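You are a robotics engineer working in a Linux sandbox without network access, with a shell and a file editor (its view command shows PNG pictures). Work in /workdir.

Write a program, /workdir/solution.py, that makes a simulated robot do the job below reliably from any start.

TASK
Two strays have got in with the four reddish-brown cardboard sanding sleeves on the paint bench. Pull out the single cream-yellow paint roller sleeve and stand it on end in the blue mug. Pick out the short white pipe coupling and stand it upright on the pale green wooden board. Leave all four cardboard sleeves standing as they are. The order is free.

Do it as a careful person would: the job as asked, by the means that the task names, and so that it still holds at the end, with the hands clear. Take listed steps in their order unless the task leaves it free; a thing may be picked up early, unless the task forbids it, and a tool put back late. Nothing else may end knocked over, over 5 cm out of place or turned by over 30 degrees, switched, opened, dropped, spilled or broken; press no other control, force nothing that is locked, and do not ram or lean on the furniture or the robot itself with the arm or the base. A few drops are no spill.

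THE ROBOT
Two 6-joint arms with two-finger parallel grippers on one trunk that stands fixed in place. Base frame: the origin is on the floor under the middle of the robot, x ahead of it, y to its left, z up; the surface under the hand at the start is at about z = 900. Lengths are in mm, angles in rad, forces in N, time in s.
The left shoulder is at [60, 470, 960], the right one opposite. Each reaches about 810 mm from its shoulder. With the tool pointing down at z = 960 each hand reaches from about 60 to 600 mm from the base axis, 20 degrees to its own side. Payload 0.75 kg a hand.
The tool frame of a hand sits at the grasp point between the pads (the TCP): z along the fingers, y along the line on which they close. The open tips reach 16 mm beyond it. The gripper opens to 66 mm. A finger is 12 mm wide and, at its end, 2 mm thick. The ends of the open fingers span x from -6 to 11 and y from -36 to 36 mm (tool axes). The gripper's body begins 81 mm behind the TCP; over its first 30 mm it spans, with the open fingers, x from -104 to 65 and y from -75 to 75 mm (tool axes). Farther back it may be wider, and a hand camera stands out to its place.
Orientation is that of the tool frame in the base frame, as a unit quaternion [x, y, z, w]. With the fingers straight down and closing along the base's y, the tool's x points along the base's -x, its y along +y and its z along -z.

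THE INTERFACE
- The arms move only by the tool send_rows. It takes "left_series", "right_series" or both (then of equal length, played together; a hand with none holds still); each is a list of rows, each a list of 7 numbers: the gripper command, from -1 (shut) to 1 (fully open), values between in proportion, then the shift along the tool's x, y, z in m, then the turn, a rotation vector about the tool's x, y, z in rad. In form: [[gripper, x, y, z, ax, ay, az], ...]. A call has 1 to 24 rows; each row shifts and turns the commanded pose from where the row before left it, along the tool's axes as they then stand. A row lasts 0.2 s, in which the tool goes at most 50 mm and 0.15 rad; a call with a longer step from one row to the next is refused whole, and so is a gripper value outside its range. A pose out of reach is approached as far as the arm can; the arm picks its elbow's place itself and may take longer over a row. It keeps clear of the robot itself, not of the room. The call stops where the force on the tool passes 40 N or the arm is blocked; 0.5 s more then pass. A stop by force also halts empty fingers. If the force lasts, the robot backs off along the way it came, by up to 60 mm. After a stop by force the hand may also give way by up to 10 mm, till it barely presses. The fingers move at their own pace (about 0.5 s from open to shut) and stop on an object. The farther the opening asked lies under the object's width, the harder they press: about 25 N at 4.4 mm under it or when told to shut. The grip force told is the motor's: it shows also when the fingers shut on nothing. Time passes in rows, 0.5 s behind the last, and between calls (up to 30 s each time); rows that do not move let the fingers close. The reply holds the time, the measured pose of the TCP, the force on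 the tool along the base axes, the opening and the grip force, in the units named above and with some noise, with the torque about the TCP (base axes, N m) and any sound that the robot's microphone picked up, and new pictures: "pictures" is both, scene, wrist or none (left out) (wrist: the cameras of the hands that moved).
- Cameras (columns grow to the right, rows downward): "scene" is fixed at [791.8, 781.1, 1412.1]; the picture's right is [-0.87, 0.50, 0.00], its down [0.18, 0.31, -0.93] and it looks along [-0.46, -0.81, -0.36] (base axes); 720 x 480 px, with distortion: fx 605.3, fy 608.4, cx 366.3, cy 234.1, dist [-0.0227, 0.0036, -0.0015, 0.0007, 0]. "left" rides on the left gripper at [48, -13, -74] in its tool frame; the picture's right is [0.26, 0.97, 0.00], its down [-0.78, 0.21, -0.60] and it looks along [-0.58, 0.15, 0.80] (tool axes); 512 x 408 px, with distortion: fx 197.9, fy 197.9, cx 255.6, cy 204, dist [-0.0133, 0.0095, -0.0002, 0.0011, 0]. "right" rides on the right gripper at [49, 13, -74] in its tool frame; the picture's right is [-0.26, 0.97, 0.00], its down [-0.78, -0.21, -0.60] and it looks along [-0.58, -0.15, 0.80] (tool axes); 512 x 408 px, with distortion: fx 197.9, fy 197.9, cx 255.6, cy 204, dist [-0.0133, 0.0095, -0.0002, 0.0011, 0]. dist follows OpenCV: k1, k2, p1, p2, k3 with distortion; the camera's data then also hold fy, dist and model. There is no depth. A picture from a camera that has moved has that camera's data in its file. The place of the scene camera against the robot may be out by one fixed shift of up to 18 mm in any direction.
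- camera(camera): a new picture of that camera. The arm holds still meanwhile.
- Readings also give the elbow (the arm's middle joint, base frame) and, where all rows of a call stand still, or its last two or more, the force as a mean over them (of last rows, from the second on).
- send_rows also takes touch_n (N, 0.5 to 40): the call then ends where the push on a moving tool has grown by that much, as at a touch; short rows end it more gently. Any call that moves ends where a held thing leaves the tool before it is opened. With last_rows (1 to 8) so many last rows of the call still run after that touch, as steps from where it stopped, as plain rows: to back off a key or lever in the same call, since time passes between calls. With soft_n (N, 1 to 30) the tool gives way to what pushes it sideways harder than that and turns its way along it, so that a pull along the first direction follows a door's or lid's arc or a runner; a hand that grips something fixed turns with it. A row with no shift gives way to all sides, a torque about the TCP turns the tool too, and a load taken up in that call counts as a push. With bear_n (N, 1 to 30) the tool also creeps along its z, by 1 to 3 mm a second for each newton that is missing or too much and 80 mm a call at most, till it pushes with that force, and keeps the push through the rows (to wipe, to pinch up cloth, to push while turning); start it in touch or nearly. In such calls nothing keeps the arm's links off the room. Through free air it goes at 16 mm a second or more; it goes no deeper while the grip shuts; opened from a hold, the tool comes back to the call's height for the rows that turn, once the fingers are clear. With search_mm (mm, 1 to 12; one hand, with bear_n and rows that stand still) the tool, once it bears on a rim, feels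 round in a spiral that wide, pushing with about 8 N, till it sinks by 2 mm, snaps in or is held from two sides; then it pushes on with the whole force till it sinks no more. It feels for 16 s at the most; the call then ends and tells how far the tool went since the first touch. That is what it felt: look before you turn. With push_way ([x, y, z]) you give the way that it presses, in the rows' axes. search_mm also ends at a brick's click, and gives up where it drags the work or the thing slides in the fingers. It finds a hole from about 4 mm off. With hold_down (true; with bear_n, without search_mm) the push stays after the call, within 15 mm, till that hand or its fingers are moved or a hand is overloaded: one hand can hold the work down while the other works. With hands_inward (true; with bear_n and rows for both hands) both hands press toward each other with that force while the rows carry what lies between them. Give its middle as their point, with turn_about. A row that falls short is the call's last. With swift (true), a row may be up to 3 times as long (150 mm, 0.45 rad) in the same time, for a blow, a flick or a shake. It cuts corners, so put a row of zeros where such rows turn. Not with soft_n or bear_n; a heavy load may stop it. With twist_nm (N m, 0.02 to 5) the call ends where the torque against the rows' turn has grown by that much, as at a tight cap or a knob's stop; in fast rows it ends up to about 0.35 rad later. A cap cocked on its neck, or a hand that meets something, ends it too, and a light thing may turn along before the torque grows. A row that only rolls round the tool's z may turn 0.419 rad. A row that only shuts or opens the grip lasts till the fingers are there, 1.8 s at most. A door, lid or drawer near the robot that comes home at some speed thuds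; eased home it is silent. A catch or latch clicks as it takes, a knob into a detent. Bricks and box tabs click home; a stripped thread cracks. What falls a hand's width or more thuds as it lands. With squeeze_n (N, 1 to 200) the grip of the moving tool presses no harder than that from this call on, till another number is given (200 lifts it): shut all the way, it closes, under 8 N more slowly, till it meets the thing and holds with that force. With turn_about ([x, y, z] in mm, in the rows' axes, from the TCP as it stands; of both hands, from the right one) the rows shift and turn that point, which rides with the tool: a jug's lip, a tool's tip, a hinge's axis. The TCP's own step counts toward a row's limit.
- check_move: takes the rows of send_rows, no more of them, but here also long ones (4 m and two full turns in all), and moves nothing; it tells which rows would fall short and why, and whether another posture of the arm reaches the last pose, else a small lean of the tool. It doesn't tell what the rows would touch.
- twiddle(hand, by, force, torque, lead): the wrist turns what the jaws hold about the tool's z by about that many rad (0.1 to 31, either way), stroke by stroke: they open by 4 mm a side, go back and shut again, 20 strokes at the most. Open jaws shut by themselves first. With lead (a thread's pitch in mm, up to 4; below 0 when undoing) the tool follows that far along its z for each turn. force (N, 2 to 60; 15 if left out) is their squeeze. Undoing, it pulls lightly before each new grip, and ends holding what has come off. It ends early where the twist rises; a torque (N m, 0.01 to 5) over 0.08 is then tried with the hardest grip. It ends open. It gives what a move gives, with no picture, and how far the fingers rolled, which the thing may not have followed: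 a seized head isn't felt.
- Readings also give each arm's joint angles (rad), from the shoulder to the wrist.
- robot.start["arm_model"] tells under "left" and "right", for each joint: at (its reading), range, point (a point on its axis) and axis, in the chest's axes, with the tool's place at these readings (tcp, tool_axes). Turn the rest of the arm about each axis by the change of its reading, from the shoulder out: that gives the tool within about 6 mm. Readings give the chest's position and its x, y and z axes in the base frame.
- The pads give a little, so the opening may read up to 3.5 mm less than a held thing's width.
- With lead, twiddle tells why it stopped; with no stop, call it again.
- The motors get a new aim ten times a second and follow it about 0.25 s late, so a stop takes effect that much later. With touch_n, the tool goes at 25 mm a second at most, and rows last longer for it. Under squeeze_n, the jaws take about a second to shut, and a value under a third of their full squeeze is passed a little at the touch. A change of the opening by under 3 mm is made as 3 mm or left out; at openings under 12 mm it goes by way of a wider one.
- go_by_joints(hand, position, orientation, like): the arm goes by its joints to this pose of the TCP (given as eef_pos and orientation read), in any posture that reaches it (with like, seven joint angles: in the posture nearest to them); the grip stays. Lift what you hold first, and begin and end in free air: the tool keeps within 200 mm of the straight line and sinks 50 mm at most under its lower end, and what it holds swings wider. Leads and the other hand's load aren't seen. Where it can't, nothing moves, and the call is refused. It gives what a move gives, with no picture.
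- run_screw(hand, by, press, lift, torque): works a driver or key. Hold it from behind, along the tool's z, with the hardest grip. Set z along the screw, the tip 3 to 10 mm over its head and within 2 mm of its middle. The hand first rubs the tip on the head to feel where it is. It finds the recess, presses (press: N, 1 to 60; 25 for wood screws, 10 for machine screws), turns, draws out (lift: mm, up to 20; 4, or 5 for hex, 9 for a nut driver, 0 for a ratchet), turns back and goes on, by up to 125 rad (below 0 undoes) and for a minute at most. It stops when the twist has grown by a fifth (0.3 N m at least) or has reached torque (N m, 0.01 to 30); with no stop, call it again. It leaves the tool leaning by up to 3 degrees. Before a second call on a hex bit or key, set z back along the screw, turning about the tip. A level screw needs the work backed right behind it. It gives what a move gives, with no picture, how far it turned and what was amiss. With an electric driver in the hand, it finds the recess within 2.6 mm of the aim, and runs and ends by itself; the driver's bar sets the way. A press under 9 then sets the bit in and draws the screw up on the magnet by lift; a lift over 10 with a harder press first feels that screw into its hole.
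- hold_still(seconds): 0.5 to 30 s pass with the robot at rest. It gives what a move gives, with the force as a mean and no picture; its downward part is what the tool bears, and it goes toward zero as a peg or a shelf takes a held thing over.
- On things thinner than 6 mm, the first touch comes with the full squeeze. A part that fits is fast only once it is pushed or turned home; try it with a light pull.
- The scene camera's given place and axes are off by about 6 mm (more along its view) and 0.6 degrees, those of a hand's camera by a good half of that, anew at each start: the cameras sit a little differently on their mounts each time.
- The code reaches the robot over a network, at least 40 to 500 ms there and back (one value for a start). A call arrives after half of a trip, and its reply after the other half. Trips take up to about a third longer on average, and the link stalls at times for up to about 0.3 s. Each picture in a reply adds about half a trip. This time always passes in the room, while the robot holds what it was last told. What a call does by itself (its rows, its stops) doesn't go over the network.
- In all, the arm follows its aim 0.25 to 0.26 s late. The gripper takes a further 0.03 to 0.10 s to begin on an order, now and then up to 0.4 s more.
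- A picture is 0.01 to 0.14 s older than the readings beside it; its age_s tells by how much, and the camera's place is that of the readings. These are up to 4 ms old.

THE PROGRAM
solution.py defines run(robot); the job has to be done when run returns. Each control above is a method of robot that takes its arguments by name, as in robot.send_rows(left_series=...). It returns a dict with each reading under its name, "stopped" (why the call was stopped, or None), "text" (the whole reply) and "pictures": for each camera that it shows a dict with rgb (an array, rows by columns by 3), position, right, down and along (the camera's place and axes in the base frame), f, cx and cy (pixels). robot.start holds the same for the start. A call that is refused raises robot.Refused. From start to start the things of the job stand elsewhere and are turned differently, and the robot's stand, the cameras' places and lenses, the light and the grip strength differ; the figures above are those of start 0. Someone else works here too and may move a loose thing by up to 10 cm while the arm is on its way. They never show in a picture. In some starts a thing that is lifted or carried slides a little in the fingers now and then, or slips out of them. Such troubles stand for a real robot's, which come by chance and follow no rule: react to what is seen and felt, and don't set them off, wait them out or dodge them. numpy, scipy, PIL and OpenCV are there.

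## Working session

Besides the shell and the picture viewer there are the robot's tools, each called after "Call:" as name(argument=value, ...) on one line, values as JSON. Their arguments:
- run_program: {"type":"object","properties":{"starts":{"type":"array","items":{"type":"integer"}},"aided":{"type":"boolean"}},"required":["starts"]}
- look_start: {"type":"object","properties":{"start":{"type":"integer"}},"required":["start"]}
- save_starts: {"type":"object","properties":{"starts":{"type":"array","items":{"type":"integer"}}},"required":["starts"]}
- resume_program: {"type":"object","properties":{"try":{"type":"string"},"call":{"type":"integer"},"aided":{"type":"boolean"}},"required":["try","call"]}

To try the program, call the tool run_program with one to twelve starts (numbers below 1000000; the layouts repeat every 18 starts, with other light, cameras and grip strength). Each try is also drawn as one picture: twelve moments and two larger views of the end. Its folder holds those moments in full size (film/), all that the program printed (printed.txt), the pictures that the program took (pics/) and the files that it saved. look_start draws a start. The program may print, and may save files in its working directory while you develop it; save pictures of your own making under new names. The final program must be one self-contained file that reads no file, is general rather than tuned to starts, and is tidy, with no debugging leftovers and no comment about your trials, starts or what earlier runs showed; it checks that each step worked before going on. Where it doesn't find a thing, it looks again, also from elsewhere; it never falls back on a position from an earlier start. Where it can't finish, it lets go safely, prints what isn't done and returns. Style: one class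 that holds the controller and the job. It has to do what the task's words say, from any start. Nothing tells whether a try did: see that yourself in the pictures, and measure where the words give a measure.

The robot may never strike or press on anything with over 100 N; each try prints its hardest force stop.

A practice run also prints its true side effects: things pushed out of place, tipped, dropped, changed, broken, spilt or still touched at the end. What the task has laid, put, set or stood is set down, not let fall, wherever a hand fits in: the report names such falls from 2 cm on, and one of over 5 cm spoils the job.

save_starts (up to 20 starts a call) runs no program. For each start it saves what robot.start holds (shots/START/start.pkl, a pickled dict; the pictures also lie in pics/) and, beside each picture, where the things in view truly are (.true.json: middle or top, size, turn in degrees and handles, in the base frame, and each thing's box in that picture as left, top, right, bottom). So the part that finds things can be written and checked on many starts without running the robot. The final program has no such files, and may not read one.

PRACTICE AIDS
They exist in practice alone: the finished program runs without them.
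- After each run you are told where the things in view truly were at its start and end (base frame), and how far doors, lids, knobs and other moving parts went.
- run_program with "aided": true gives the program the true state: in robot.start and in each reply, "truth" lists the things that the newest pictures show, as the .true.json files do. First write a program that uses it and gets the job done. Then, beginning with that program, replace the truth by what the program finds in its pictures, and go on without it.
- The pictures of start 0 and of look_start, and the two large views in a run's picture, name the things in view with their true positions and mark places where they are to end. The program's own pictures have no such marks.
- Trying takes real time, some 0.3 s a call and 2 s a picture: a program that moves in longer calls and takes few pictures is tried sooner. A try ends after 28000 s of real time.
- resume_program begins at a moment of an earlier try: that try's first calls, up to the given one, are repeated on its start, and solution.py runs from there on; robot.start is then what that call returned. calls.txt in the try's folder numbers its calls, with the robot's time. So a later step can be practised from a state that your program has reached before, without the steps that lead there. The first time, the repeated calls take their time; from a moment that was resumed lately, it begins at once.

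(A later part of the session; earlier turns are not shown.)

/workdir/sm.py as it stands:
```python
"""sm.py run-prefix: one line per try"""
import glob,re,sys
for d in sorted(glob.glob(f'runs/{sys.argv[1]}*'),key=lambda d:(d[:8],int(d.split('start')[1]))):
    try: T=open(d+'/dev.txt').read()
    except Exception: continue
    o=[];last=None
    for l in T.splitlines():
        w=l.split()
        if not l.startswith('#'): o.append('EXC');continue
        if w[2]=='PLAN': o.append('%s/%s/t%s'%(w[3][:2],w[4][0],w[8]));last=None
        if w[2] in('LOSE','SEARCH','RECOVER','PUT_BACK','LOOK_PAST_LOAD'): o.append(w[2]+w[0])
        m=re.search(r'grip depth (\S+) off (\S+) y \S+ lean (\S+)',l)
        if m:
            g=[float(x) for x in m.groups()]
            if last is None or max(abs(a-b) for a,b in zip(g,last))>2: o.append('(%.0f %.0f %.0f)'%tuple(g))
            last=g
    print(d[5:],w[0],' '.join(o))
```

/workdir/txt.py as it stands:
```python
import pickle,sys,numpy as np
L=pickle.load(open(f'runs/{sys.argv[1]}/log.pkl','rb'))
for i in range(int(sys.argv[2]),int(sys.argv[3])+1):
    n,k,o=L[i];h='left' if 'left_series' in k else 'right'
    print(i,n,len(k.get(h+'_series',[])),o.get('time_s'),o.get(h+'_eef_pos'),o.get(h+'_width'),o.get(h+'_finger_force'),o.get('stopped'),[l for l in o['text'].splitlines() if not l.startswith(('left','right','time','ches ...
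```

Call:
run_program(starts=[200,201,202,203,204,205,206,207,208,209,210,211], aided=true)

```text
start 200: the program ran to its end; ended at 120 s after 68 calls; force stops 0; side effects: none; picture: runs/017_start200/film.png
truly, at the start (base frame, mm): small roller sleeve middle [417.0, -17.0, 950.0], turned -76.0 degrees; mug middle [424.0, -143.0, 947.0], turned 152.0 degrees; drain coupling middle [571.0, 70.0, 922.0], turned 168.0 degrees; old painted drawer front middle [401.0, 288.0, 909.0], turned 100.0 degrees; sanding sleeve middle [583.0, -64.0, 950.0], turned -97.0 degrees; sanding sleeve middle [652.0, 50.0, 950.0], turned 180.0 degrees; sanding sleeve middle [741.0, 10.0, 950.0], turned -118.0 degrees; sanding sleeve middle [691.0, 193.0, 950.0], turned -112.0 degrees; sanding pad middle [398.0, -420.0, 914.0], turned -80.0 degrees
truly, at the end (base frame, mm): small roller sleeve middle [440.0, -153.0, 957.0], turned -90.0 degrees; mug middle [424.0, -143.0, 947.0], turned 152.0 degrees; drain coupling middle [402.0, 289.0, 940.0], turned 176.0 degrees; old painted drawer front middle [401.0, 288.0, 909.0], turned 100.0 degrees; sanding sleeve middle [583.0, -64.0, 950.0], turned -97.0 degrees; sanding sleeve middle [652.0, 50.0, 950.0], turned 180.0 degrees; sanding sleeve middle [741.0, 10.0, 950.0], turned -118.0 degrees; sanding sleeve middle [691.0, 193.0, 950.0], turned -112.0 degrees; sanding pad middle [398.0, -420.0, 914.0], turned -80.0 degrees; primed drawer front middle [460.0, 600.0, 909.0], turned -88.0 degrees; paint brush middle [621.0, 395.0, 908.0], turned 88.0 degrees
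truly, parts that move: finishing drawer slides from 0 (shut) to 340 (open) mm: 0 at the start, 0 to 0 on the way, 0 at the end; water spray bottle trigger turns from 0 (shut) to 20 (open) degrees: -0 at the start, -0 to -0 on the way, -0 at the end; masking drawer slides from 0 (shut) to 340 (open) mm: 0 at the start, 0 to 0 on the way, 0 at the end

start 201: the program ran to its end; ended at 133 s after 80 calls; force stops 0; side effects: none; picture: runs/017_start201/film.png
truly, at the start (base frame, mm): small roller sleeve middle [551.0, -110.0, 950.0], turned -33.0 degrees; mug middle [633.0, -266.0, 947.0], turned -120.0 degrees; drain coupling middle [640.0, 22.0, 922.0], turned 58.0 degrees; old painted drawer front middle [493.0, 237.0, 909.0], turned 33.0 degrees; sanding sleeve middle [706.0, -107.0, 950.0], turned 12.0 degrees; sanding sleeve middle [731.0, -23.0, 950.0], turned 91.0 degrees; sanding sleeve middle [816.0, -60.0, 950.0], turned 180.0 degrees; sanding sleeve middle [780.0, 169.0, 950.0], turned -19.0 degrees; primed drawer front middle [544.0, 550.0, 909.0], turned -88.0 degrees; sanding pad middle [448.0, -470.0, 914.0], turned -80.0 degrees
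truly, at the end (base frame, mm): small roller sleeve middle [643.0, -251.0, 957.0], turned -46.0 degrees; mug middle [633.0, -266.0, 947.0], turned -120.0 degrees; drain coupling middle [497.0, 238.0, 940.0], turned 147.0 degrees; old painted drawer front middle [493.0, 237.0, 909.0], turned 33.0 degrees; sanding sleeve middle [706.0, -107.0, 950.0], turned 12.0 degrees; sanding sleeve middle [731.0, -23.0, 950.0], turned 91.0 degrees; sanding sleeve middle [816.0, -60.0, 950.0], turned 180.0 degrees; sanding sleeve middle [780.0, 169.0, 950.0], turned -19.0 degrees; sanding pad middle [448.0, -470.0, 914.0], turned -80.0 degrees; primed drawer front middle [544.0, 550.0, 909.0], turned -88.0 degrees
truly, parts that move: finishing drawer slides from 0 (shut) to 340 (open) mm: 0 at the start, 0 to 0 on the way, 0 at the end; heat gun trigger slides from 0 (shut) to 8 (open) mm: -0 at the start, -0 to -0 on the way, -0 at the end; masking drawer slides from 0 (shut) to 340 (open) mm: 0 at the start, 0 to 0 on the way, 0 at the end; water spray bottle trigger turns from 0 (shut) to 20 (open) degrees: -0 at the start, -0 to -0 on the way, -0 at the end

start 202: the program ran to its end; ended at 135 s after 70 calls; force stops 0; side effects: none; picture: runs/017_start202/film.png
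truly, at the start (base frame, mm): small roller sleeve middle [447.0, -125.0, 950.0], turned 142.0 degrees; mug middle [395.0, -248.0, 947.0], turned -91.0 degrees; drain coupling middle [439.0, 94.0, 922.0], turned 86.0 degrees; old painted drawer front middle [380.0, 239.0, 909.0], turned -170.0 degrees; sanding sleeve middle [564.0, -166.0, 950.0], turned -169.0 degrees; sanding sleeve middle [623.0, 13.0, 950.0], turned -23.0 degrees; sanding sleeve middle [719.0, -61.0, 950.0], turned 26.0 degrees; sanding sleeve middle [671.0, 108.0, 950.0], turned -38.0 degrees; paint brush middle [559.0, 300.0, 908.0], turned 88.0 degrees
truly, at the end (base frame, mm): small roller sleeve middle [394.0, -232.0, 957.0], turned 131.0 degrees; mug middle [395.0, -248.0, 947.0], turned -91.0 degrees; drain coupling middle [382.0, 238.0, 940.0], turned 87.0 degrees; old painted drawer front middle [380.0, 239.0, 909.0], turned -170.0 degrees; sanding sleeve middle [564.0, -166.0, 950.0], turned -169.0 degrees; sanding sleeve middle [623.0, 13.0, 950.0], turned -23.0 degrees; sanding sleeve middle [719.0, -61.0, 950.0], turned 26.0 degrees; sanding sleeve middle [671.0, 108.0, 950.0], turned -38.0 degrees; sanding pad middle [398.0, -470.0, 914.0], turned -80.0 degrees; primed drawer front middle [398.0, 505.0, 909.0], turned -88.0 degrees; paint brush middle [559.0, 300.0, 908.0], turned 88.0 degrees; open paint can middle [638.0, 485.0, 937.0], turned -90.0 degrees
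truly, parts that move: finishing drawer slides from 0 (shut) to 340 (open) mm: 0 at the start, 0 to 0 on the way, 0 at the end; masking drawer slides from 0 (shut) to 340 (open) mm: 0 at the start, 0 to 0 on the way, 0 at the end; water spray bottle trigger turns from 0 (shut) to 20 (open) degrees: -0 at the start, -0 to -0 on the way, -0 at the end

start 203: the program ran to its end; ended at 105 s after 64 calls; force stops 0; side effects: none; picture: runs/017_start203/film.png
truly, at the start (base frame, mm): small roller sleeve middle [442.0, -74.0, 950.0], turned -68.0 degrees; mug middle [412.0, -210.0, 947.0], turned -103.0 degrees; drain coupling middle [395.0, 28.0, 922.0], turned -169.0 degrees; old painted drawer front middle [393.0, 280.0, 909.0], turned -2.0 degrees; sanding sleeve middle [561.0, -57.0, 950.0], turned 110.0 degrees; sanding sleeve middle [561.0, 41.0, 950.0], turned 45.0 degrees; sanding sleeve middle [661.0, -22.0, 950.0], turned 177.0 degrees; sanding sleeve middle [683.0, 157.0, 950.0], turned 126.0 degrees; sanding pad middle [398.0, -420.0, 914.0], turned -80.0 degrees; paint brush middle [559.0, 354.0, 908.0], turned 88.0 degrees
truly, at the end (base frame, mm): small roller sleeve middle [416.0, -194.0, 957.0], turned -91.0 degrees; mug middle [412.0, -210.0, 947.0], turned -103.0 degrees; drain coupling middle [395.0, 279.0, 940.0], turned -140.0 degrees; old painted drawer front middle [393.0, 280.0, 909.0], turned -2.0 degrees; sanding sleeve middle [561.0, -57.0, 950.0], turned 110.0 degrees; sanding sleeve middle [561.0, 41.0, 950.0], turned 45.0 degrees; sanding sleeve middle [661.0, -22.0, 950.0], turned 177.0 degrees; sanding sleeve middle [683.0, 157.0, 950.0], turned 126.0 degrees; sanding pad middle [398.0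, -420.0, 914.0], turned -80.0 degrees; primed drawer front middle [398.0, 559.0, 909.0], turned -88.0 degrees; paint brush middle [559.0, 354.0, 908.0], turned 88.0 degrees
truly, parts that move: finishing drawer slides from 0 (shut) to 340 (open) mm: 0 at the start, 0 to 0 on the way, 0 at the end

start 204: the program ran to its end; ended at 134 s after 75 calls; force stops 0; side effects: none; picture: runs/017_start204/film.png
truly, at the start (base frame, mm): small roller sleeve middle [449.0, -130.0, 950.0], turned -172.0 degrees; mug middle [418.0, -276.0, 947.0], turned -139.0 degrees; drain coupling middle [420.0, 77.0, 922.0], turned -49.0 degrees; old painted drawer front middle [439.0, 230.0, 909.0], turned -1.0 degrees; sanding sleeve middle [633.0, -132.0, 950.0], turned 64.0 degrees; sanding sleeve middle [640.0, -47.0, 950.0], turned 180.0 degrees; sanding sleeve middle [720.0, -107.0, 950.0], turned 180.0 degrees; sanding sleeve middle [744.0, 94.0, 950.0], turned 174.0 degrees; primed drawer front middle [448.0, 503.0, 909.0], turned -88.0 degrees
truly, at the end (base frame, mm): small roller sleeve middle [431.0, -265.0, 957.0], turned 162.0 degrees; mug middle [418.0, -276.0, 947.0], turned -139.0 degrees; drain coupling middle [440.0, 230.0, 940.0], turned -32.0 degrees; old painted drawer front middle [439.0, 230.0, 909.0], turned -1.0 degrees; sanding sleeve middle [633.0, -132.0, 950.0], turned 64.0 degrees; sanding sleeve middle [640.0, -47.0, 950.0], turned 180.0 degrees; sanding sleeve middle [720.0, -107.0, 950.0], turned 180.0 degrees; sanding sleeve middle [744.0, 94.0, 950.0], turned 174.0 degrees; sanding pad middle [448.0, -470.0, 914.0], turned -80.0 degrees; primed drawer front middle [448.0, 503.0, 909.0], turned -88.0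 degrees; paint brush middle [609.0, 298.0, 908.0], turned 88.0 degrees
truly, parts that move: finishing drawer slides from 0 (shut) to 340 (open) mm: 0 at the start, 0 to 0 on the way, 0 at the end; masking drawer slides from 0 (shut) to 340 (open) mm: 0 at the start, 0 to 0 on the way, 0 at the end

start 205: the program ran to its end; ended at 189 s after 113 calls; force stops 0; side effects: coupling tipped; drain coupling was let fall 3 cm into its place; picture: runs/017_start205/film.png
truly, at the start (base frame, mm): small roller sleeve middle [631.0, -145.0, 950.0], turned 27.0 degrees; mug middle [560.0, -354.0, 947.0], turned -70.0 degrees; drain coupling middle [667.0, 49.0, 922.0], turned 121.0 degrees; old painted drawer front middle [529.0, 218.0, 909.0], turned 174.0 degrees; sanding sleeve middle [732.0, -138.0, 950.0], turned -13.0 degrees; sanding sleeve middle [717.0, -43.0, 950.0], turned -134.0 degrees; sanding sleeve middle [870.0, -75.0, 950.0], turned -119.0 degrees; sanding sleeve middle [768.0, 93.0, 950.0], turned 13.0 degrees; primed drawer front middle [556.0, 500.0, 909.0], turned -88.0 degrees; sanding pad middle [498.0, -520.0, 914.0], turned -80.0 degrees; grout sponge middle [478.0, 780.0, 916.0]
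truly, at the end (base frame, mm): small roller sleeve middle [554.0, -338.0, 957.0], turned 13.0 degrees; mug middle [560.0, -354.0, 947.0], turned -70.0 degrees; drain coupling middle [681.0, 112.0, 926.0], turned 159.0 degrees; old painted drawer front middle [529.0, 218.0, 909.0], turned 174.0 degrees; sanding sleeve middle [732.0, -138.0, 950.0], turned -13.0 degrees; sanding sleeve middle [717.0, -43.0, 950.0], turned -134.0 degrees; sanding sleeve middle [870.0, -75.0, 950.0], turned -119.0 degrees; sanding sleeve middle [768.0, 93.0, 950.0], turned 13.0 degrees; sanding pad middle [498.0, -520.0, 914.0], turned -80.0 degrees; primed drawer front middle [556.0, 500.0, 909.0], turned -88.0 degrees
truly, parts that move: finishing drawer slides from 0 (shut) to 340 (open) mm: 0 at the start, 0 to 0 on the way, 0 at the end; water spray bottle trigger turns from 0 (shut) to 20 (open) degrees: -0 at the start, -0 to -0 on the way, -0 at the end; masking drawer slides from 0 (shut) to 340 (open) mm: 0 at the start, 0 to 0 on the way, 0 at the end
Trouble: the coupling is not in the fingers.
Trouble: the coupling is out of reach or hemmed in.
Trouble: the coupling is out of reach or hemmed in.
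Trouble: the coupling is out of reach or hemmed in.
Trouble: the coupling is out of reach or hemmed in.
Trouble: the coupling is out of reach or hemmed in.
Trouble: the coupling is out of reach or hemmed in.
Trouble: the coupling is out of reach or hemmed in.
Trouble: the coupling is out of reach or hemmed in.
Not done: the coupling does not stand upright at the board.

start 206: the program ran to its end; ended at 129 s after 81 calls; force stops 0; side effects: none; picture: runs/017_start206/film.png
truly, at the start (base frame, mm): small roller sleeve middle [409.0, -13.0, 950.0], turned 169.0 degrees; mug middle [490.0, -144.0, 947.0], turned 179.0 degrees; drain coupling middle [522.0, 82.0, 922.0], turned -144.0 degrees; old painted drawer front middle [423.0, 255.0, 909.0], turned 11.0 degrees; sanding sleeve middle [639.0, -31.0, 950.0], turned -92.0 degrees; sanding sleeve middle [650.0, 50.0, 950.0], turned 180.0 degrees; sanding sleeve middle [744.0, 16.0, 950.0], turned 80.0 degrees; sanding sleeve middle [680.0, 215.0, 950.0], turned -69.0 degrees; sanding pad middle [398.0, -420.0, 914.0], turned -80.0 degrees
truly, at the end (base frame, mm): small roller sleeve middle [508.0, -146.0, 957.0], turned 159.0 degrees; mug middle [490.0, -144.0, 947.0], turned 179.0 degrees; drain coupling middle [425.0, 255.0, 940.0], turned -136.0 degrees; old painted drawer front middle [423.0, 255.0, 909.0], turned 10.0 degrees; sanding sleeve middle [639.0, -31.0, 950.0], turned -92.0 degrees; sanding sleeve middle [650.0, 50.0, 950.0], turned 180.0 degrees; sanding sleeve middle [744.0, 16.0, 950.0], turned 80.0 degrees; sanding sleeve middle [680.0, 215.0, 950.0], turned -69.0 degrees; sanding pad middle [398.0, -420.0, 914.0], turned -80.0 degrees; primed drawer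 front middle [458.0, 600.0, 909.0], turned -88.0 degrees; paint brush middle [619.0, 395.0, 908.0], turned 88.0 degrees
truly, parts that move: finishing drawer slides from 0 (shut) to 340 (open) mm: 0 at the start, 0 to 0 on the way, 0 at the end; water spray bottle trigger turns from 0 (shut) to 20 (open) degrees: -0 at the start, -0 to -0 on the way, -0 at the end; masking drawer slides from 0 (shut) to 340 (open) mm: 0 at the start, 0 to 0 on the way, 0 at the end

start 207: the program ran to its end; ended at 110 s after 73 calls; force stops 0; side effects: none; picture: runs/017_start207/film.png
truly, at the start (base frame, mm): small roller sleeve middle [537.0, -91.0, 950.0], turned 148.0 degrees; mug middle [541.0, -191.0, 947.0], turned -171.0 degrees; drain coupling middle [519.0, 68.0, 922.0], turned 16.0 degrees; old painted drawer front middle [510.0, 255.0, 909.0], turned 180.0 degrees; sanding sleeve middle [655.0, -91.0, 950.0], turned 4.0 degrees; sanding sleeve middle [657.0, -10.0, 950.0], turned -176.0 degrees; sanding sleeve middle [770.0, -65.0, 950.0], turned 180.0 degrees; sanding sleeve middle [845.0, 43.0, 950.0], turned 4.0 degrees
truly, at the end (base frame, mm): small roller sleeve middle [557.0, -188.0, 957.0], turned 135.0 degrees; mug middle [541.0, -191.0, 947.0], turned -171.0 degrees; drain coupling middle [513.0, 255.0, 940.0], turned 31.0 degrees; old painted drawer front middle [510.0, 255.0, 909.0], turned 180.0 degrees; sanding sleeve middle [655.0, -91.0, 950.0], turned 4.0 degrees; sanding sleeve middle [657.0, -10.0, 950.0], turned -176.0 degrees; sanding sleeve middle [770.0, -65.0, 950.0], turned 180.0 degrees; sanding sleeve middle [845.0, 43.0, 950.0], turned 4.0 degrees; sanding pad middle [498.0, -420.0, 914.0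], turned -80.0 degrees; primed drawer front middle [498.0, 545.0, 909.0], turned -88.0 degrees
truly, parts that move: finishing drawer slides from 0 (shut) to 340 (open) mm: 0 at the start, 0 to 0 on the way, 0 at the end; masking drawer slides from 0 (shut) to 340 (open) mm: 0 at the start, 0 to 0 on the way, 0 at the end

start 208: the program ran to its end; ended at 119 s after 69 calls; force stops 0; side effects: none; picture: runs/017_start208/film.png
truly, at the start (base frame, mm): small roller sleeve middle [455.0, 22.0, 950.0], turned 10.0 degrees; mug middle [448.0, -110.0, 947.0], turned -149.0 degrees; drain coupling middle [474.0, 115.0, 922.0], turned 12.0 degrees; old painted drawer front middle [434.0, 354.0, 909.0], turned 178.0 degrees; sanding sleeve middle [625.0, -11.0, 950.0], turned -130.0 degrees; sanding sleeve middle [640.0, 81.0, 950.0], turned 180.0 degrees; sanding sleeve middle [720.0, 21.0, 950.0], turned 180.0 degrees; sanding sleeve middle [811.0, 136.0, 950.0], turned -57.0 degrees; sanding pad middle [448.0, -420.0, 914.0], turned -80.0 degrees
truly, at the end (base frame, mm): small roller sleeve middle [462.0, -100.0, 957.0], turned -10.0 degrees; mug middle [448.0, -110.0, 947.0], turned -149.0 degrees; drain coupling middle [438.0, 356.0, 940.0], turned 34.0 degrees; old painted drawer front middle [434.0, 354.0, 909.0], turned 178.0 degrees; sanding sleeve middle [625.0, -11.0, 950.0], turned -130.0 degrees; sanding sleeve middle [640.0, 81.0, 950.0], turned 180.0 degrees; sanding sleeve middle [720.0, 21.0, 950.0], turned 180.0 degrees; sanding sleeve middle [811.0, 136.0, 950.0], turned -57.0 degrees; sanding pad middle [448.0, -420.0, 914.0], turned -80.0 degrees; primed drawer front middle [448.0, 631.0, 909.0],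 turned -88.0 degrees; paint brush middle [609.0, 426.0, 908.0], turned 88.0 degrees
truly, parts that move: finishing drawer slides from 0 (shut) to 340 (open) mm: 0 at the start, 0 to 0 on the way, 0 at the end; masking drawer slides from 0 (shut) to 340 (open) mm: 0 at the start, 0 to 0 on the way, 0 at the end

start 209: the program ran to its end; ended at 130 s after 77 calls; force stops 0; side effects: none; picture: runs/017_start209/film.png
truly, at the start (base frame, mm): small roller sleeve middle [452.0, -85.0, 950.0], turned 42.0 degrees; mug middle [476.0, -291.0, 947.0], turned -61.0 degrees; drain coupling middle [453.0, 67.0, 922.0], turned -106.0 degrees; old painted drawer front middle [474.0, 260.0, 909.0], turned 180.0 degrees; sanding sleeve middle [608.0, -141.0, 950.0], turned -139.0 degrees; sanding sleeve middle [616.0, -4.0, 950.0], turned 34.0 degrees; sanding sleeve middle [737.0, -45.0, 950.0], turned 136.0 degrees; sanding sleeve middle [702.0, 177.0, 950.0], turned -179.0 degrees; primed drawer front middle [462.0, 550.0, 909.0], turned -88.0 degrees; paint brush middle [623.0, 345.0, 908.0], turned 88.0 degrees; sanding pad middle [498.0, -470.0, 914.0], turned -80.0 degrees
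truly, at the end (base frame, mm): small roller sleeve middle [466.0, -276.0, 957.0], turned 11.0 degrees; mug middle [476.0, -291.0, 947.0], turned -61.0 degrees; drain coupling middle [475.0, 259.0, 940.0], turned -87.0 degrees; old painted drawer front middle [474.0, 260.0, 909.0], turned 180.0 degrees; sanding sleeve middle [608.0, -141.0, 950.0], turned -139.0 degrees; sanding sleeve middle [616.0, -4.0, 950.0], turned 34.0 degrees; sanding sleeve middle [737.0, -45.0, 950.0], turned 136.0 degrees; sanding sleeve middle [702.0, 177.0, 950.0], turned -179.0 degrees; sanding pad middle [498.0, -470.0, 914.0], turned -80.0 degrees; primed drawer front middle [462.0, 550.0, 909.0], turned -88.0 degrees; paint brush middle [623.0, 345.0, 908.0], turned 88.0 degrees
truly, parts that move: finishing drawer slides from 0 (shut) to 340 (open) mm: 0 at the start, 0 to 0 on the way, 0 at the end; masking drawer slides from 0 (shut) to 340 (open) mm: 0 at the start, 0 to 0 on the way, 0 at the end

start 210: the program ran to its end; ended at 144 s after 83 calls; force stops 0; side effects: none; picture: runs/017_start210/film.png
truly, at the start (base frame, mm): small roller sleeve middle [371.0, -12.0, 950.0], turned 170.0 degrees; mug middle [464.0, -107.0, 947.0], turned -7.0 degrees; drain coupling middle [338.0, 174.0, 922.0], turned 128.0 degrees; old painted drawer front middle [410.0, 350.0, 909.0], turned -180.0 degrees; sanding sleeve middle [571.0, -20.0, 950.0], turned 3.0 degrees; sanding sleeve middle [590.0, 90.0, 950.0], turned 180.0 degrees; sanding sleeve middle [685.0, 41.0, 950.0], turned 100.0 degrees; sanding sleeve middle [689.0, 179.0, 950.0], turned -32.0 degrees; subway tile middle [505.0, -653.0, 939.0], turned -92.0 degrees; subway tile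 middle [507.0, -654.0, 931.0], turned -88.0 degrees; sanding pad middle [398.0, -220.0, 914.0], turned -80.0 degrees; subway tile middle [504.0, -655.0, 923.0], turned -88.0 degrees; subway tile middle [508.0, -654.0, 915.0], turned -90.0 degrees; subway tile middle [602.0, -656.0, 939.0], turned -91.0 degrees; subway tile middle [604.0, -654.0, 931.0], turned -91.0 degrees; subway tile middle [603.0, -655.0, 923.0], turned -89.0 degrees
truly, at the end (base frame, mm): small roller sleeve middle [448.0, -105.0, 957.0], turned 109.0 degrees; mug middle [464.0, -107.0, 947.0], turned -7.0 degrees; drain coupling middle [411.0, 350.0, 940.0], turned 158.0 degrees; old painted drawer front middle [410.0, 350.0, 909.0], turned 180.0 degrees; sanding sleeve middle [571.0, -20.0, 950.0], turned 3.0 degrees; sanding sleeve middle [590.0, 90.0, 950.0], turned 180.0 degrees; sanding sleeve middle [685.0, 41.0, 950.0], turned 100.0 degrees; sanding sleeve middle [689.0, 179.0, 950.0], turned -32.0 degrees; sanding pad middle [398.0, -220.0, 914.0], turned -80.0 degrees; primed drawer front middle [398.0, 640.0, 909.0], turned -88.0 degrees; paint brush middle [559.0, 435.0, 908.0], turned 88.0 degrees; subway tile middle [505.0, -653.0, 939.0], turned -92.0 degrees; subway tile middle [507.0, -654.0, 931.0], turned -88.0 degrees; subway tile middle [504.0, -655.0, 923.0], turned -88.0 degrees; subway tile middle [508.0, -654.0, 915.0], turned -90.0 degrees
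truly, parts that move: finishing drawer slides from 0 (shut) to 340 (open) mm: 0 at the start, 0 to 0 on the way, 0 at the end

start 211: the program ran to its end; ended at 137 s after 76 calls; force stops 0; side effects: none; picture: runs/017_start211/film.png
truly, at the start (base frame, mm): small roller sleeve middle [550.0, -159.0, 950.0], turned -180.0 degrees; mug middle [531.0, -309.0, 947.0], turned 47.0 degrees; drain coupling middle [627.0, -21.0, 922.0], turned -33.0 degrees; old painted drawer front middle [476.0, 144.0, 909.0], turned -164.0 degrees; sanding sleeve middle [681.0, -188.0, 950.0], turned 159.0 degrees; sanding sleeve middle [720.0, -22.0, 950.0], turned -133.0 degrees; sanding sleeve middle [849.0, -85.0, 950.0], turned 28.0 degrees; sanding sleeve middle [777.0, 91.0, 950.0], turned -131.0 degrees; primed drawer front middle [528.0, 500.0, 909.0], turned -88.0 degrees; grout sponge middle [428.0, 780.0, 916.0]; sanding pad middle [448.0, -520.0, 914.0], turned -80.0 degrees
truly, at the end (base frame, mm): small roller sleeve middle [520.0, -322.0, 957.0], turned 166.0 degrees; mug middle [531.0, -309.0, 947.0], turned 47.0 degrees; drain coupling middle [478.0, 144.0, 940.0], turned -18.0 degrees; old painted drawer front middle [476.0, 144.0, 909.0], turned -164.0 degrees; sanding sleeve middle [681.0, -188.0, 950.0], turned 159.0 degrees; sanding sleeve middle [720.0, -22.0, 950.0], turned -133.0 degrees; sanding sleeve middle [849.0, -85.0, 950.0], turned 28.0 degrees; sanding sleeve middle [777.0, 91.0, 950.0], turned -131.0 degrees; sanding pad middle [448.0, -520.0, 914.0], turned -80.0 degrees; primed drawer front middle [528.0, 500.0, 909.0], turned -88.0 degrees
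truly, parts that move: finishing drawer slides from 0 (shut) to 340 (open) mm: 0 at the start, 0 to 0 on the way, 0 at the end; water spray bottle trigger turns from 0 (shut) to 20 (open) degrees: -0 at the start, -0 to -0 on the way, -0 at the end; masking drawer slides from 0 (shut) to 340 (open) mm: 0 at the start, 0 to 0 on the way, 0 at the end
```

```bash
cd /workdir; python3 au.py 017; python3 sm.py 017; python3 sl.py 017; grep -n "PLAN" runs/017_start205/dev.txt | head; 
```

```text
017_start200 | elbow>0.42 pitch>0.53 roll<0.12 F<35
017_start201 | elbow>0.40 pitch>0.35 roll<1.00 F<34 | #16 glide 2mm n5 | #33 glide 1mm n5
017_start202 | elbow>0.54 pitch>0.83 roll<0.10 F<31
017_start203 | elbow>0.41 pitch>0.82 roll<0.13 F<30
017_start204 | elbow>0.44 pitch>0.76 roll<0.14 F<28 | #27 glide 2mm n5
017_start205 | elbow>0.40 pitch>0.43 roll<0.14 F<33 | #55 STOP left elbow 0.42
017_start206 | elbow>0.44 pitch>0.63 roll<0.06 F<25 | #33 glide 1mm n5 | #43 glide 2mm n5
017_start207 | elbow>0.44 pitch>0.79 roll<0.08 F<34 | #63 glide 1mm n5
017_start208 | elbow>0.39 pitch>0.76 roll<0.33 F<39
017_start209 | elbow>0.42 pitch>0.86 roll<0.17 F<33 | #26 glide 2mm n5
017_start210 | elbow>0.41 pitch>0.86 roll<0.47 F<30
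017_start211 | elbow>0.44 pitch>0.38 roll<0.85 F<34 | #30 glide 1mm n5
017_start200 #68 ro/r/t30 (13 -1 29) (8 -1 28) co/l/t30 (21 -0 30)
017_start201 #80 SEARCH#0 ro/r/t42 (14 -1 41) (10 -1 42) co/l/t54 (20 0 54)
017_start202 #70 ro/r/t24 (15 -1 24) co/l/t18 co/l/t18 (21 -0 18)
017_start203 #64 ro/r/t24 (15 -0 24) co/l/t18 (22 0 18)
017_start204 #75 ro/r/t24 (14 1 24) co/l/t18 co/l/t24 (19 0 24)
017_start205 #113 ro/r/t48 ro/r/t42 (14 -0 42) (1 -0 42) co/l/t51 (2 -2 50) LOSE#55 RECOVER#55 SEARCH#60 RECOVER#64 SEARCH#66 RECOVER#69 SEARCH#75 RECOVER#78 SEARCH#80 RECOVER#83 SEARCH#85 RECOVER#88 SEARCH#94 RECOVER#97 SEARCH#99 RECOVER#102 SEARCH#104 RECOVER#107
017_start206 #81 ro/r/t36 ro/r/t36 (14 -1 36) co/l/t24 (19 -1 24)
017_start207 #73 ro/r/t36 (14 -2 35) co/l/t24 (22 -1 24)
017_start208 #69 ro/r/t36 (15 -1 36) co/l/t18 (22 -0 18)
017_start209 #77 ro/r/t24 ro/r/t24 (15 -1 24) co/l/t18 (6 -1 20)
017_start210 #83 ro/r/t30 (13 -0 30) co/l/t18 co/l/t18 (21 -0 18)
017_start211 #76 ro/r/t30 (14 -0 29) co/r/t57 co/l/t48 (19 -0 46)
017_start200 ro 7@8s | co
017_start201 ro 6@8s | co 7@10s
017_start205 ro 13@5s | co 19@2s OUT@5s(h97)
017_start208 ro 4@8s | co
017_start209 ro | co 14@2s
017_start210 ro 7@10s | co
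24 carries
8:#0 0s PLAN roller right cost 1.0 tilt 48 az 30 mug [29.3 45.9 52.7  0.9 33.4 -1.2]
15:#9 18s PLAN roller right cost -0.4 tilt 42 az 30 mug [30.1 45.7 50.  -1.  41.2  3.9]
54:#39 60s PLAN coupling left cost 3.7 tilt 51 az -30 board [-35.2  64.5  32.1   4.1  31.4 -11.4]
84:#60 98s NOPLAN
90:#64 105s NOPLAN
96:#66 108s NOPLAN
102:#69 113s NOPLAN
112:#75 123s NOPLAN
118:#78 131s NOPLAN
124:#80 134s NOPLAN
```

View /workdir/runs/017_start205/film.png

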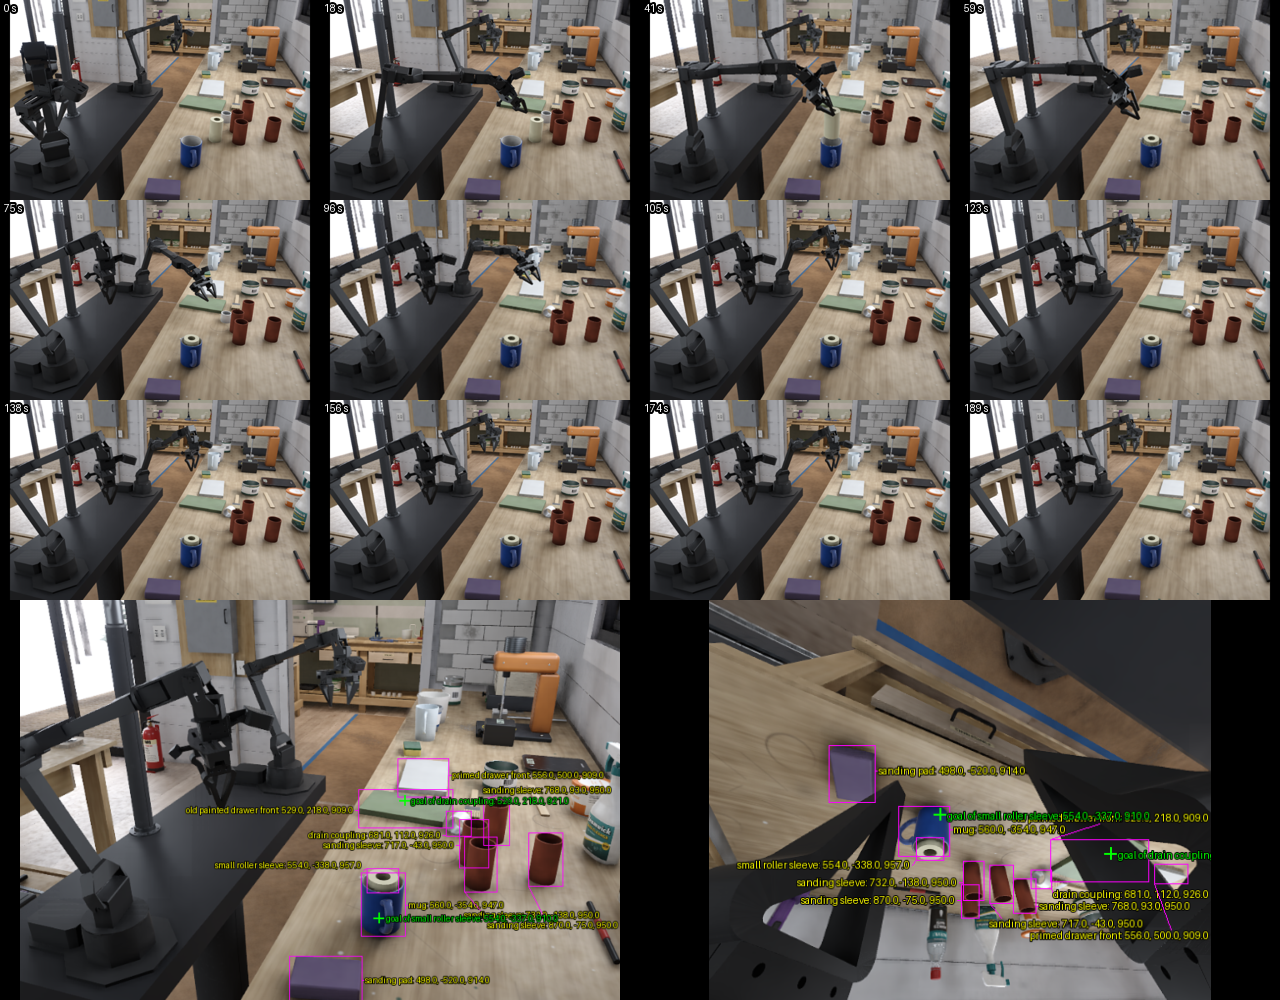

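```bash
cd /workdir && sed -n 54,92p runs/017_start205/dev.txt | cut -c1-260; python3 txt.py 017_start205 48 58 | cut -c1-220; grep -n "depth" runs/017_start205/dev.txt | cut -c1-200 | head
```

```text
#39 60s PLAN coupling left cost 3.7 tilt 51 az -30 board [-35.2  64.5  32.1   4.1  31.4 -11.4]
#39 60s travel right [ 270. -410. 1170.]
#42 66s   glide r [ 270. -410. 1170.] err [-0.3 -1.3 -1. ] 0.4deg n 1 F [-1.1, 0.6, 8.5] w 66.0
#42 66s travel left [ 584.3   99.4 1005.4]
#44 74s   glide l [ 584.3   99.4 1005.4] err [-1.8  0.8  2.2] 0.4deg n 1 F [2.8, -2.0, 6.8] w 66.0
#45 75s LOOK mu 552,-335,948 e1,-1,-1 | ro 552,-336,957 e2,-2,-0 | bo 527,223,909 e2,-5,-0 | co 667,54,923 e-0,-5,-1 | sl 4
#45 75s       l:fi99/99/- l:co98/98/- s:mu74/62/- s:ro99/59/- s:bo95/83/- s:co97/83/-
#46 77s   glide l [621.   79.9 972. ] err [-0.5  0.7 -3.2] 0.5deg n 1 F [-18.7, 12.1, -2.6] w 66.0
#47 78s LOOK mu?552,-335,948 e1,-1,-1 | ro?552,-336,957 e2,-2,-0 | bo?527,223,909 e2,-5,-0 | co 667,54,923 e-0,-5,-1 | sl 4
#47 78s       l:fi99/99/- l:co99/99/-
#48 80s   glide l [641.1  68.5 953.2] err [ 0.1 -0.7 -0.4] 0.2deg n 1 F [-21.6, 14.8, -2.1] w 66.0
#49 81s LOOK mu?552,-335,948 e1,-1,-1 | ro?552,-336,957 e2,-2,-0 | bo?527,223,909 e2,-5,-0 | co 667,54,923 e-0,-5,-1 | sl 4
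#49 81s       l:fi99/99/- l:co99/98/-
#50 82s   glide l [662.7  56.2 933. ] err [ 0.6 -0.1 -0.5] 0.4deg n 1 F [-25.7, 16.4, -1.9] w 66.0
#51 83s LOOK mu?552,-335,948 e1,-1,-1 | ro?552,-336,957 e2,-2,-0 | bo?527,223,909 e2,-5,-0 | co 667,54,923 e-0,-5,-1 | sl 4
#51 83s       l:fi99/85/- l:co81/70/-
#52 85s FINGERS 0 54.1 25.8
#53 87s   glide l [664.8  56.9 957.1] err [-0.3  0.4 -4.7] 0.6deg n 1 F [25.5, -18.3, 1.3] w 53.7
#54 88s LOOK mu?552,-335,948 e1,-1,-1 | ro?552,-336,957 e2,-2,-0 | bo?527,223,909 e2,-5,-0 | co 667,56,924 e-0,-5,0 | grip depth 2.3 off -1.9 y -0.1 lean 50.0 roll 0.4 | sl 4
#54 88s       l:co62/57/- l:co*99/99/-
#54 88s STAND left board
#54 88s travel left [523.9 223.6 997.8]
#55 90s LOSE left
#55 90s RECOVER
#57 93s   glide l [ 644.3   70.3 1037.5] err [0.5 0.2 3.6] 0.3deg n 2 F [16.3, -10.7, -0.4] w 65.6
#58 96s   glide l [ 594.7   99.2 1094. ] err [-0.6 -0.5  2.7] 0.6deg n 1 F [20.8, -13.6, 6.1] w 65.6
#59 97s FINGERS 66.0 65.6 0.0
#60 98s LOOK mu 552,-335,948 e1,-1,-1 | ro 552,-336,958 e2,-2,-1 | bo 527,223,909 e2,-5,-0 | co 680,117,927 t90.0 e1,-5,-1 | sl 4
#60 98s       l:fi95/95/- l:co41/18/- s:mu75/63/- s:ro99/59/- s:bo97/92/- s:co40/31/- l:co*72/56/-
#60 98s PICK coupling
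#60 98s NOPLAN
#60 98s SEARCH coupling
#60 98s travel left [ 466.   193.3 1130. ]
#63 104s   glide l [ 466.   193.3 1130. ] err [-0.4  0.2  3.8] 0.5deg n 1 F [-13.7, 8.0, -8.2] w 65.6
#64 105s LOOK mu 552,-336,948 e1,-1,-1 | ro 552,-336,958 e2,-2,-1 | bo 527,223,909 e2,-5,-0 | co 680,117,927 t90.0 e1,-5,-1 | sl 4
#64 105s       l:fi97/95/- l:bo99/99/- l:co99/64/- s:mu74/62/- s:ro99/59/- s:bo97/97/- s:co64/47/-
#64 105s NOPLAN
#64 105s RECOVER
#65 108s FINGERS 66.0 65.6 0.1
48 send_rows 5 79.9 [643.5, 71.0, 954.9] 66.0 0.1 None  [('small', [554.0, -338.0, 957.0]), ('drain', [667.0, 49.0, 922.0])]
49 send_rows 1 80.7 [643.6, 71.0, 955.0] 66.0 0.1 None  [('small', [554.0, -338.0, 957.0]), ('drain', [667.0, 49.0, 922.0])]
50 send_rows 5 82.5 [665.3, 59.1, 934.8] 66.0 0.0 None  [('small', [554.0, -338.0, 957.0]), ('drain', [667.0, 49.0, 922.0])]
51 send_rows 1 83.3 [665.9, 59.2, 934.7] 66.0 0.1 None  [('small', [554.0, -338.0, 957.0]), ('drain', [667.0, 49.0, 922.0])]
52 send_rows 2 85.2 [666.3, 59.5, 934.7] 54.1 25.8 None  [('small', [554.0, -338.0, 957.0]), ('drain', [668.0, 50.0, 923.0])]
53 send_rows 3 87.1 [666.0, 59.9, 955.0] 53.7 26.1 None  [('small', [554.0, -338.0, 957.0]), ('drain', [667.0, 51.0, 924.0])]
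54 send_rows 1 87.9 [666.1, 59.9, 954.8] 53.7 25.6 None  [('small', [554.0, -338.0, 957.0]), ('drain', [667.0, 51.0, 924.0])]
55 send_rows 5 90.4 [658.8, 63.9, 996.8] 0.0 18.9 stopped in row 5 (left hand): the held thing left the tool; the commanded pose is now the measured one  [('small', [554.0, -338.0, 957.0]), ('drain', [681.0, 112.0, 926.0
56 send_rows 5 92.0 [646.7, 72.8, 1015.6] 65.6 0.1 None  [('small', [554.0, -338.0, 957.0]), ('drain', [681.0, 112.0, 926.0])]
57 send_rows 3 93.4 [646.1, 73.0, 1043.6] 65.6 0.1 None  [('small', [554.0, -338.0, 957.0]), ('drain', [681.0, 112.0, 926.0])]
58 send_rows 9 95.8 [595.3, 100.9, 1099.0] 65.6 0.1 None  [('small', [554.0, -338.0, 957.0]), ('drain', [681.0, 112.0, 926.0])]
31:#22 35s LOOK mu?551,-337,948 e2,0,-1 | ro 630,-142,972 e1,-3,-0 | grip depth 14.0 off -0.2 y 0.2 lean 41.8 roll -0.2 | bo?526,222,909 e3,-4,-0 | co 666,53,922 e1,-4,-0 | sl 4
36:#26 43s LOOK mu 552,-337,948 e2,0,-1 | ro 550,-337,1066 t0.8 e1,-2,-2 | grip depth 1.3 off -0.0 y 0.2 lean 41.5 roll -0.0 | bo 526,222,909 e3,-4,-0 | co 666,53,923 e1,-4,-1 | sl 4
39:#29 46s LOOK mu?552,-337,948 e2,1,-1 | ro 552,-337,1075 e1,-2,-2 | grip depth 1.1 off 0.2 y -0.0 lean 41.6 roll 0.0 | bo?526,222,909 e3,-4,-0 | co 666,53,923 e1,-4,-1 | sl 4
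41:#30 46s LOOK mu 553,-337,948 e1,0,-1 | ro 551,-337,1075 e2,-1,-1 | grip depth 1.1 off 0.1 y -0.0 lean 41.6 roll 0.0 | bo?526,221,909 e3,-3,-0 | co 666,52,923 e1,-3,-1 | sl 4
44:#33 51s LOOK mu 552,-336,948 e1,-0,-1 | ro 552,-337,1022 e1,-1,-0 | grip depth 1.1 off 0.2 y -0.2 lean 41.5 roll 0.1 | bo?526,222,909 e3,-4,-0 | co 666,52,923 e1,-3,-1 | sl 4
72:#54 88s LOOK mu?552,-335,948 e1,-1,-1 | ro?552,-336,957 e2,-2,-0 | bo?527,223,909 e2,-5,-0 | co 667,56,924 e-0,-5,0 | grip depth 2.3 off -1.9 y -0.1 lean 50.0 roll 0.4 | sl 4
```

```bash
cd /workdir && python3 sl.py 009 010 012 013 014 016 017
```

```text
009_start11 ro 7@5s 18@8s | co
009_start12 ro 7@10s | co
009_start14 ro | co OUT@6s(h81) | co 5@12s
009_start15 ro 4@1s | co
009_start6 ro | co 20@2s
009_start7 ro 5@16s | co 9@9s
010_start18 ro 6@5s | co 5@9s
010_start20 ro 5@7s | co
010_start23 ro 5@11s | co 8@5s
010_start25 ro | co 9@9s
010_start28 ro | co OUT@6s(h86) | co
010_start29 ro 4@2s 12@8s 17@14s | co 6@2s
010_start30 ro 8@11s
012_start18 ro | co 11@2s 15@10s
012_start30 ro 8@10s | co
012_start33 ro | co 8@9s
013_start49 ro 17@2s | ro | co
013_start57 ro | co 20@2s | co 4@10s
013_start61 ro | co 4@18s
013_start79 ro | co 18@1s OUT@4s(h110) | co
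013_start97 ro 4@11s 8@13s | co 5@8s
014_start39 ro | co 8@11s
014_start57 ro 4@5s 8@9s | co 8@11s
014_start75 ro 4@8s | co 8@11s
014_start85 ro | co 10@2s 16@11s 22@15s
016_start12 ro 7@11s | co
016_start9 ro | co OUT@5s(h83) | co OUT@14s(h100) | co 5@14s | co
017_start200 ro 7@8s | co
017_start201 ro 6@8s | co 7@10s
017_start205 ro 13@5s | co 19@2s OUT@5s(h97)
017_start208 ro 4@8s | co
017_start209 ro | co 14@2s
017_start210 ro 7@10s | co
136 carries
```

```bash
cd /workdir; cat t8.py; cat hook_topple.py; cat lib.py | head -40
```

```text
"""feasibility map for a moved thing: t8.py kind start..."""
from t1 import *
import multiprocessing as mp
def one(a):
    k,i=a
    s=pickle.load(open(f'shots/{i}/start.pkl','rb'));job=M.Job(NS(start=s));job.first_look()
    t=job.named[k];a=job.pose(t)[0].copy();out=[f'{i} {k} at {a.round()}']
    load=job.named[{'mug':'roller','board':'coupling'}.get(k,k)]
    for dx in range(100,-101,-25):
        o=[]
        for dy in range(100,-101,-25):
            p=a+[dx,dy,0]
            if np.hypot(dx,dy)>105: o.append('     ');continue
            if job.gaps((p*[1,1,0]+[0,0,905])[None],[x for x in job.things if x.known and x is not t])[0]<M.TUBES[k][0]+8: o.append('  #  ');continue
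            job.put(t,p,np.eye(3),within=1);pl=job.plan(load,None)
            o.append(' --- ' if pl is None else '%s%2.0f%s '%(pl.hand[0],np.degrees(np.arccos(-pl.R[2,2])),' ' if pl.base else '*'))
        out.append(''.join(o))
    return out
if __name__=='__main__':
    with mp.Pool(2) as P: R=P.map(one,[(sys.argv[1],int(i)) for i in sys.argv[2:]])
    for k in range(0,len(R),4):
        for rows in zip(*R[k:k+4]): print(' | '.join(r.ljust(45) for r in rows))
def HOOK(job,rec):
    """dev test: drop each load tilted the first time it is carried"""
    import os
    rng=np.random.default_rng(int(abs(rec.start['right_eef_pos'][0])*10)+SEED);done=set();stand=job.stand
    def bad(hand,base):
        arm=job.arms[hand];load=arm.load
        if load.kind in done or load.kind not in KINDS: return stand(hand,base)
        done.add(load.kind)
        p,R,_=job.tool(hand)
        job.glide(hand,p+20*UP,R,8);p=p+20*UP
        for _ in range(50):
            a=rng.uniform(0,6.283);ax=np.array([np.cos(a),np.sin(a),0]);R2=rot(ax*(.75 if load.kind=='roller' else 1.2))@R
            c,A=job.grip(load);p2=p+R@c-R2@c+np.array([-15,0,0])
            if np.isfinite(strain(job.joints(hand,p2,R2))) and job.clearance(p2+hand_points(OPEN)@R2.T,[])>10: break
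        job.glide(hand,p2,R2,8)
        rec.send_rows(**{hand+'_series':[[1,0,0,0,0,0,0]]*4},pictures='none')
        job.send(hand,[arm.aim]*3)
        return stand(hand,base)
    job.stand=bad
import cv2, numpy as np
from types import SimpleNamespace as NS
from kin import *
def band(x,lo,hi,soft): return np.clip(np.minimum(x-lo,hi-x)/soft+.5,0,1)
def unit(v): return v/np.maximum(np.linalg.norm(v,axis=-1,keepdims=True),1e-9)
def project(view,P):
    X=(P-view.eye)@view.axes
    z=np.maximum(X[...,2],5.);x,y=X[...,0]/z,X[...,1]/z
    k1,k2,p1,p2,k3=view.dist;r2=np.minimum(x*x+y*y,4);s=1+r2*(k1+r2*(k2+r2*k3))
    return np.stack([x*s+2*p1*x*y+p2*(r2+2*x*x),y*s+p1*(r2+2*y*y)+2*p2*x*y],-1)*view.focal+view.mid
def sample(img,uv):
    f=uv.reshape(-1,2).astype(np.float32);n=len(f);f=np.pad(f,((0,-n%1024),(0,0))).reshape(-1,1024,2)
    o=cv2.remap(img,f,None,cv2.INTER_LINEAR,borderMode=cv2.BORDER_REPLICATE)
    return o.reshape(-1,*img.shape[2:])[:n].reshape(*uv.shape[:-1],*img.shape[2:])
def framed(view,uv,m=4): return np.all((uv>m)&(uv<view.size-1-m),-1)
def make_view(c):
    v=NS(eye=np.array(c['position']),axes=Ro.from_matrix(np.array([c['right'],c['down'],c['along']]).T).as_matrix(),dist=c['dist'],focal=np.array([c['f'],c['fy']]),mid=np.array([c['cx'],c['cy']]),size=np.array(c['rgb'].shape[1::-1]),rgb=c['rgb'])
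    rgb=c['rgb'].astype(np.float32)
    im=np.log(cv2.GaussianBlur(rgb,(0,0),1.1)+4)
    F=np.dstack([im[...,0]-im[...,1],im[...,2]-im[...,1],im[...,1]])
    g=np.mgrid[380:850:10,-450:400:10,900:901].reshape(3,-1).T;uv=project(v,g);f=sample(F,uv[framed(v,uv)]);d=f[:,0]-f[:,1]
    f=f[(f[:,2]>4.3)&(d>0.08)&(d<.4)&(f[:,0]>-.02)];ref=np.median(f,0) if len(f)>30 else np.array([.06,-.15,5])
    u,w,l=np.moveaxis(F-ref.astype(np.float32),2,0)
    v.like={'sleeve':band(u,.25,1.5,.1)*band(w,-.4,.25,.1),'mug':band(w,.4,2,.1)*band(u,-2,-.22,.1),
    'roller':band(u,-.15,-.04,.03)*band(w+u,-.17,.03,.04)*band(l,-.7,2,.2),'coupling':band(u,-.17,-.03,.03)*band(w,.09,.3,.05)*band(l,-.6,2,.2),'board':band(u,-.4,-.145,.04)*band(w,-.2,.11,.04)*band(l,-1.1,2,.2),'finger':band(l,-9,-.5,.3)}
    y=cv2.cvtColor(cv2.GaussianBlur(rgb,(0,0),.6),cv2.COLOR_RGB2YCrCb)
    v.tone=y*np.array([1,2.5,2.5],np.float32)
    return v
SH={'roller':[28,13.2,100],'coupling':[26,21,45],'mug':[39,38.2,95],'sleeve':[28,25.5,100]}
OUT,DARK,BRIGHT=0,1,2
def tube_edges(kind,c,R,eye,n=48):
    r,b,h=SH[kind];a=R[:,2];t=np.arange(n)*2*np.pi/n
    rad=np.outer(np.cos(t),R[:,0])+np.outer(np.sin(t),R[:,1]);tan=np.cross(a,rad);o=[]
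    def add(P,T,O,s,tag): o.append((P,np.broadcast_to(T,P.shape),np.broadcast_to(O,P.shape),np.full(len(P),s),np.full(len(P),tag)))
    for e in(1,-1):
        end=c+e*h/2*a;P=end+(r-3*(kind=='mug'))*rad;side=np.sum((eye-P)*rad,1)>0;face=e*a@(eye-end)>0
        if kind!='mug' or e<0: m=side!=face;add(P[m],tan[m],rad[m],OUT,1 if e>0 else 2)
        if face and kind=='mug': add(end+b*rad,tan,rad,BRIGHT,3)
        elif face and kind!='sleeve':
            add(P[side],tan[side],rad[side],BRIGHT,4);add((end+b*rad)[::2],tan[::2],rad[::2],DARK,3)
```

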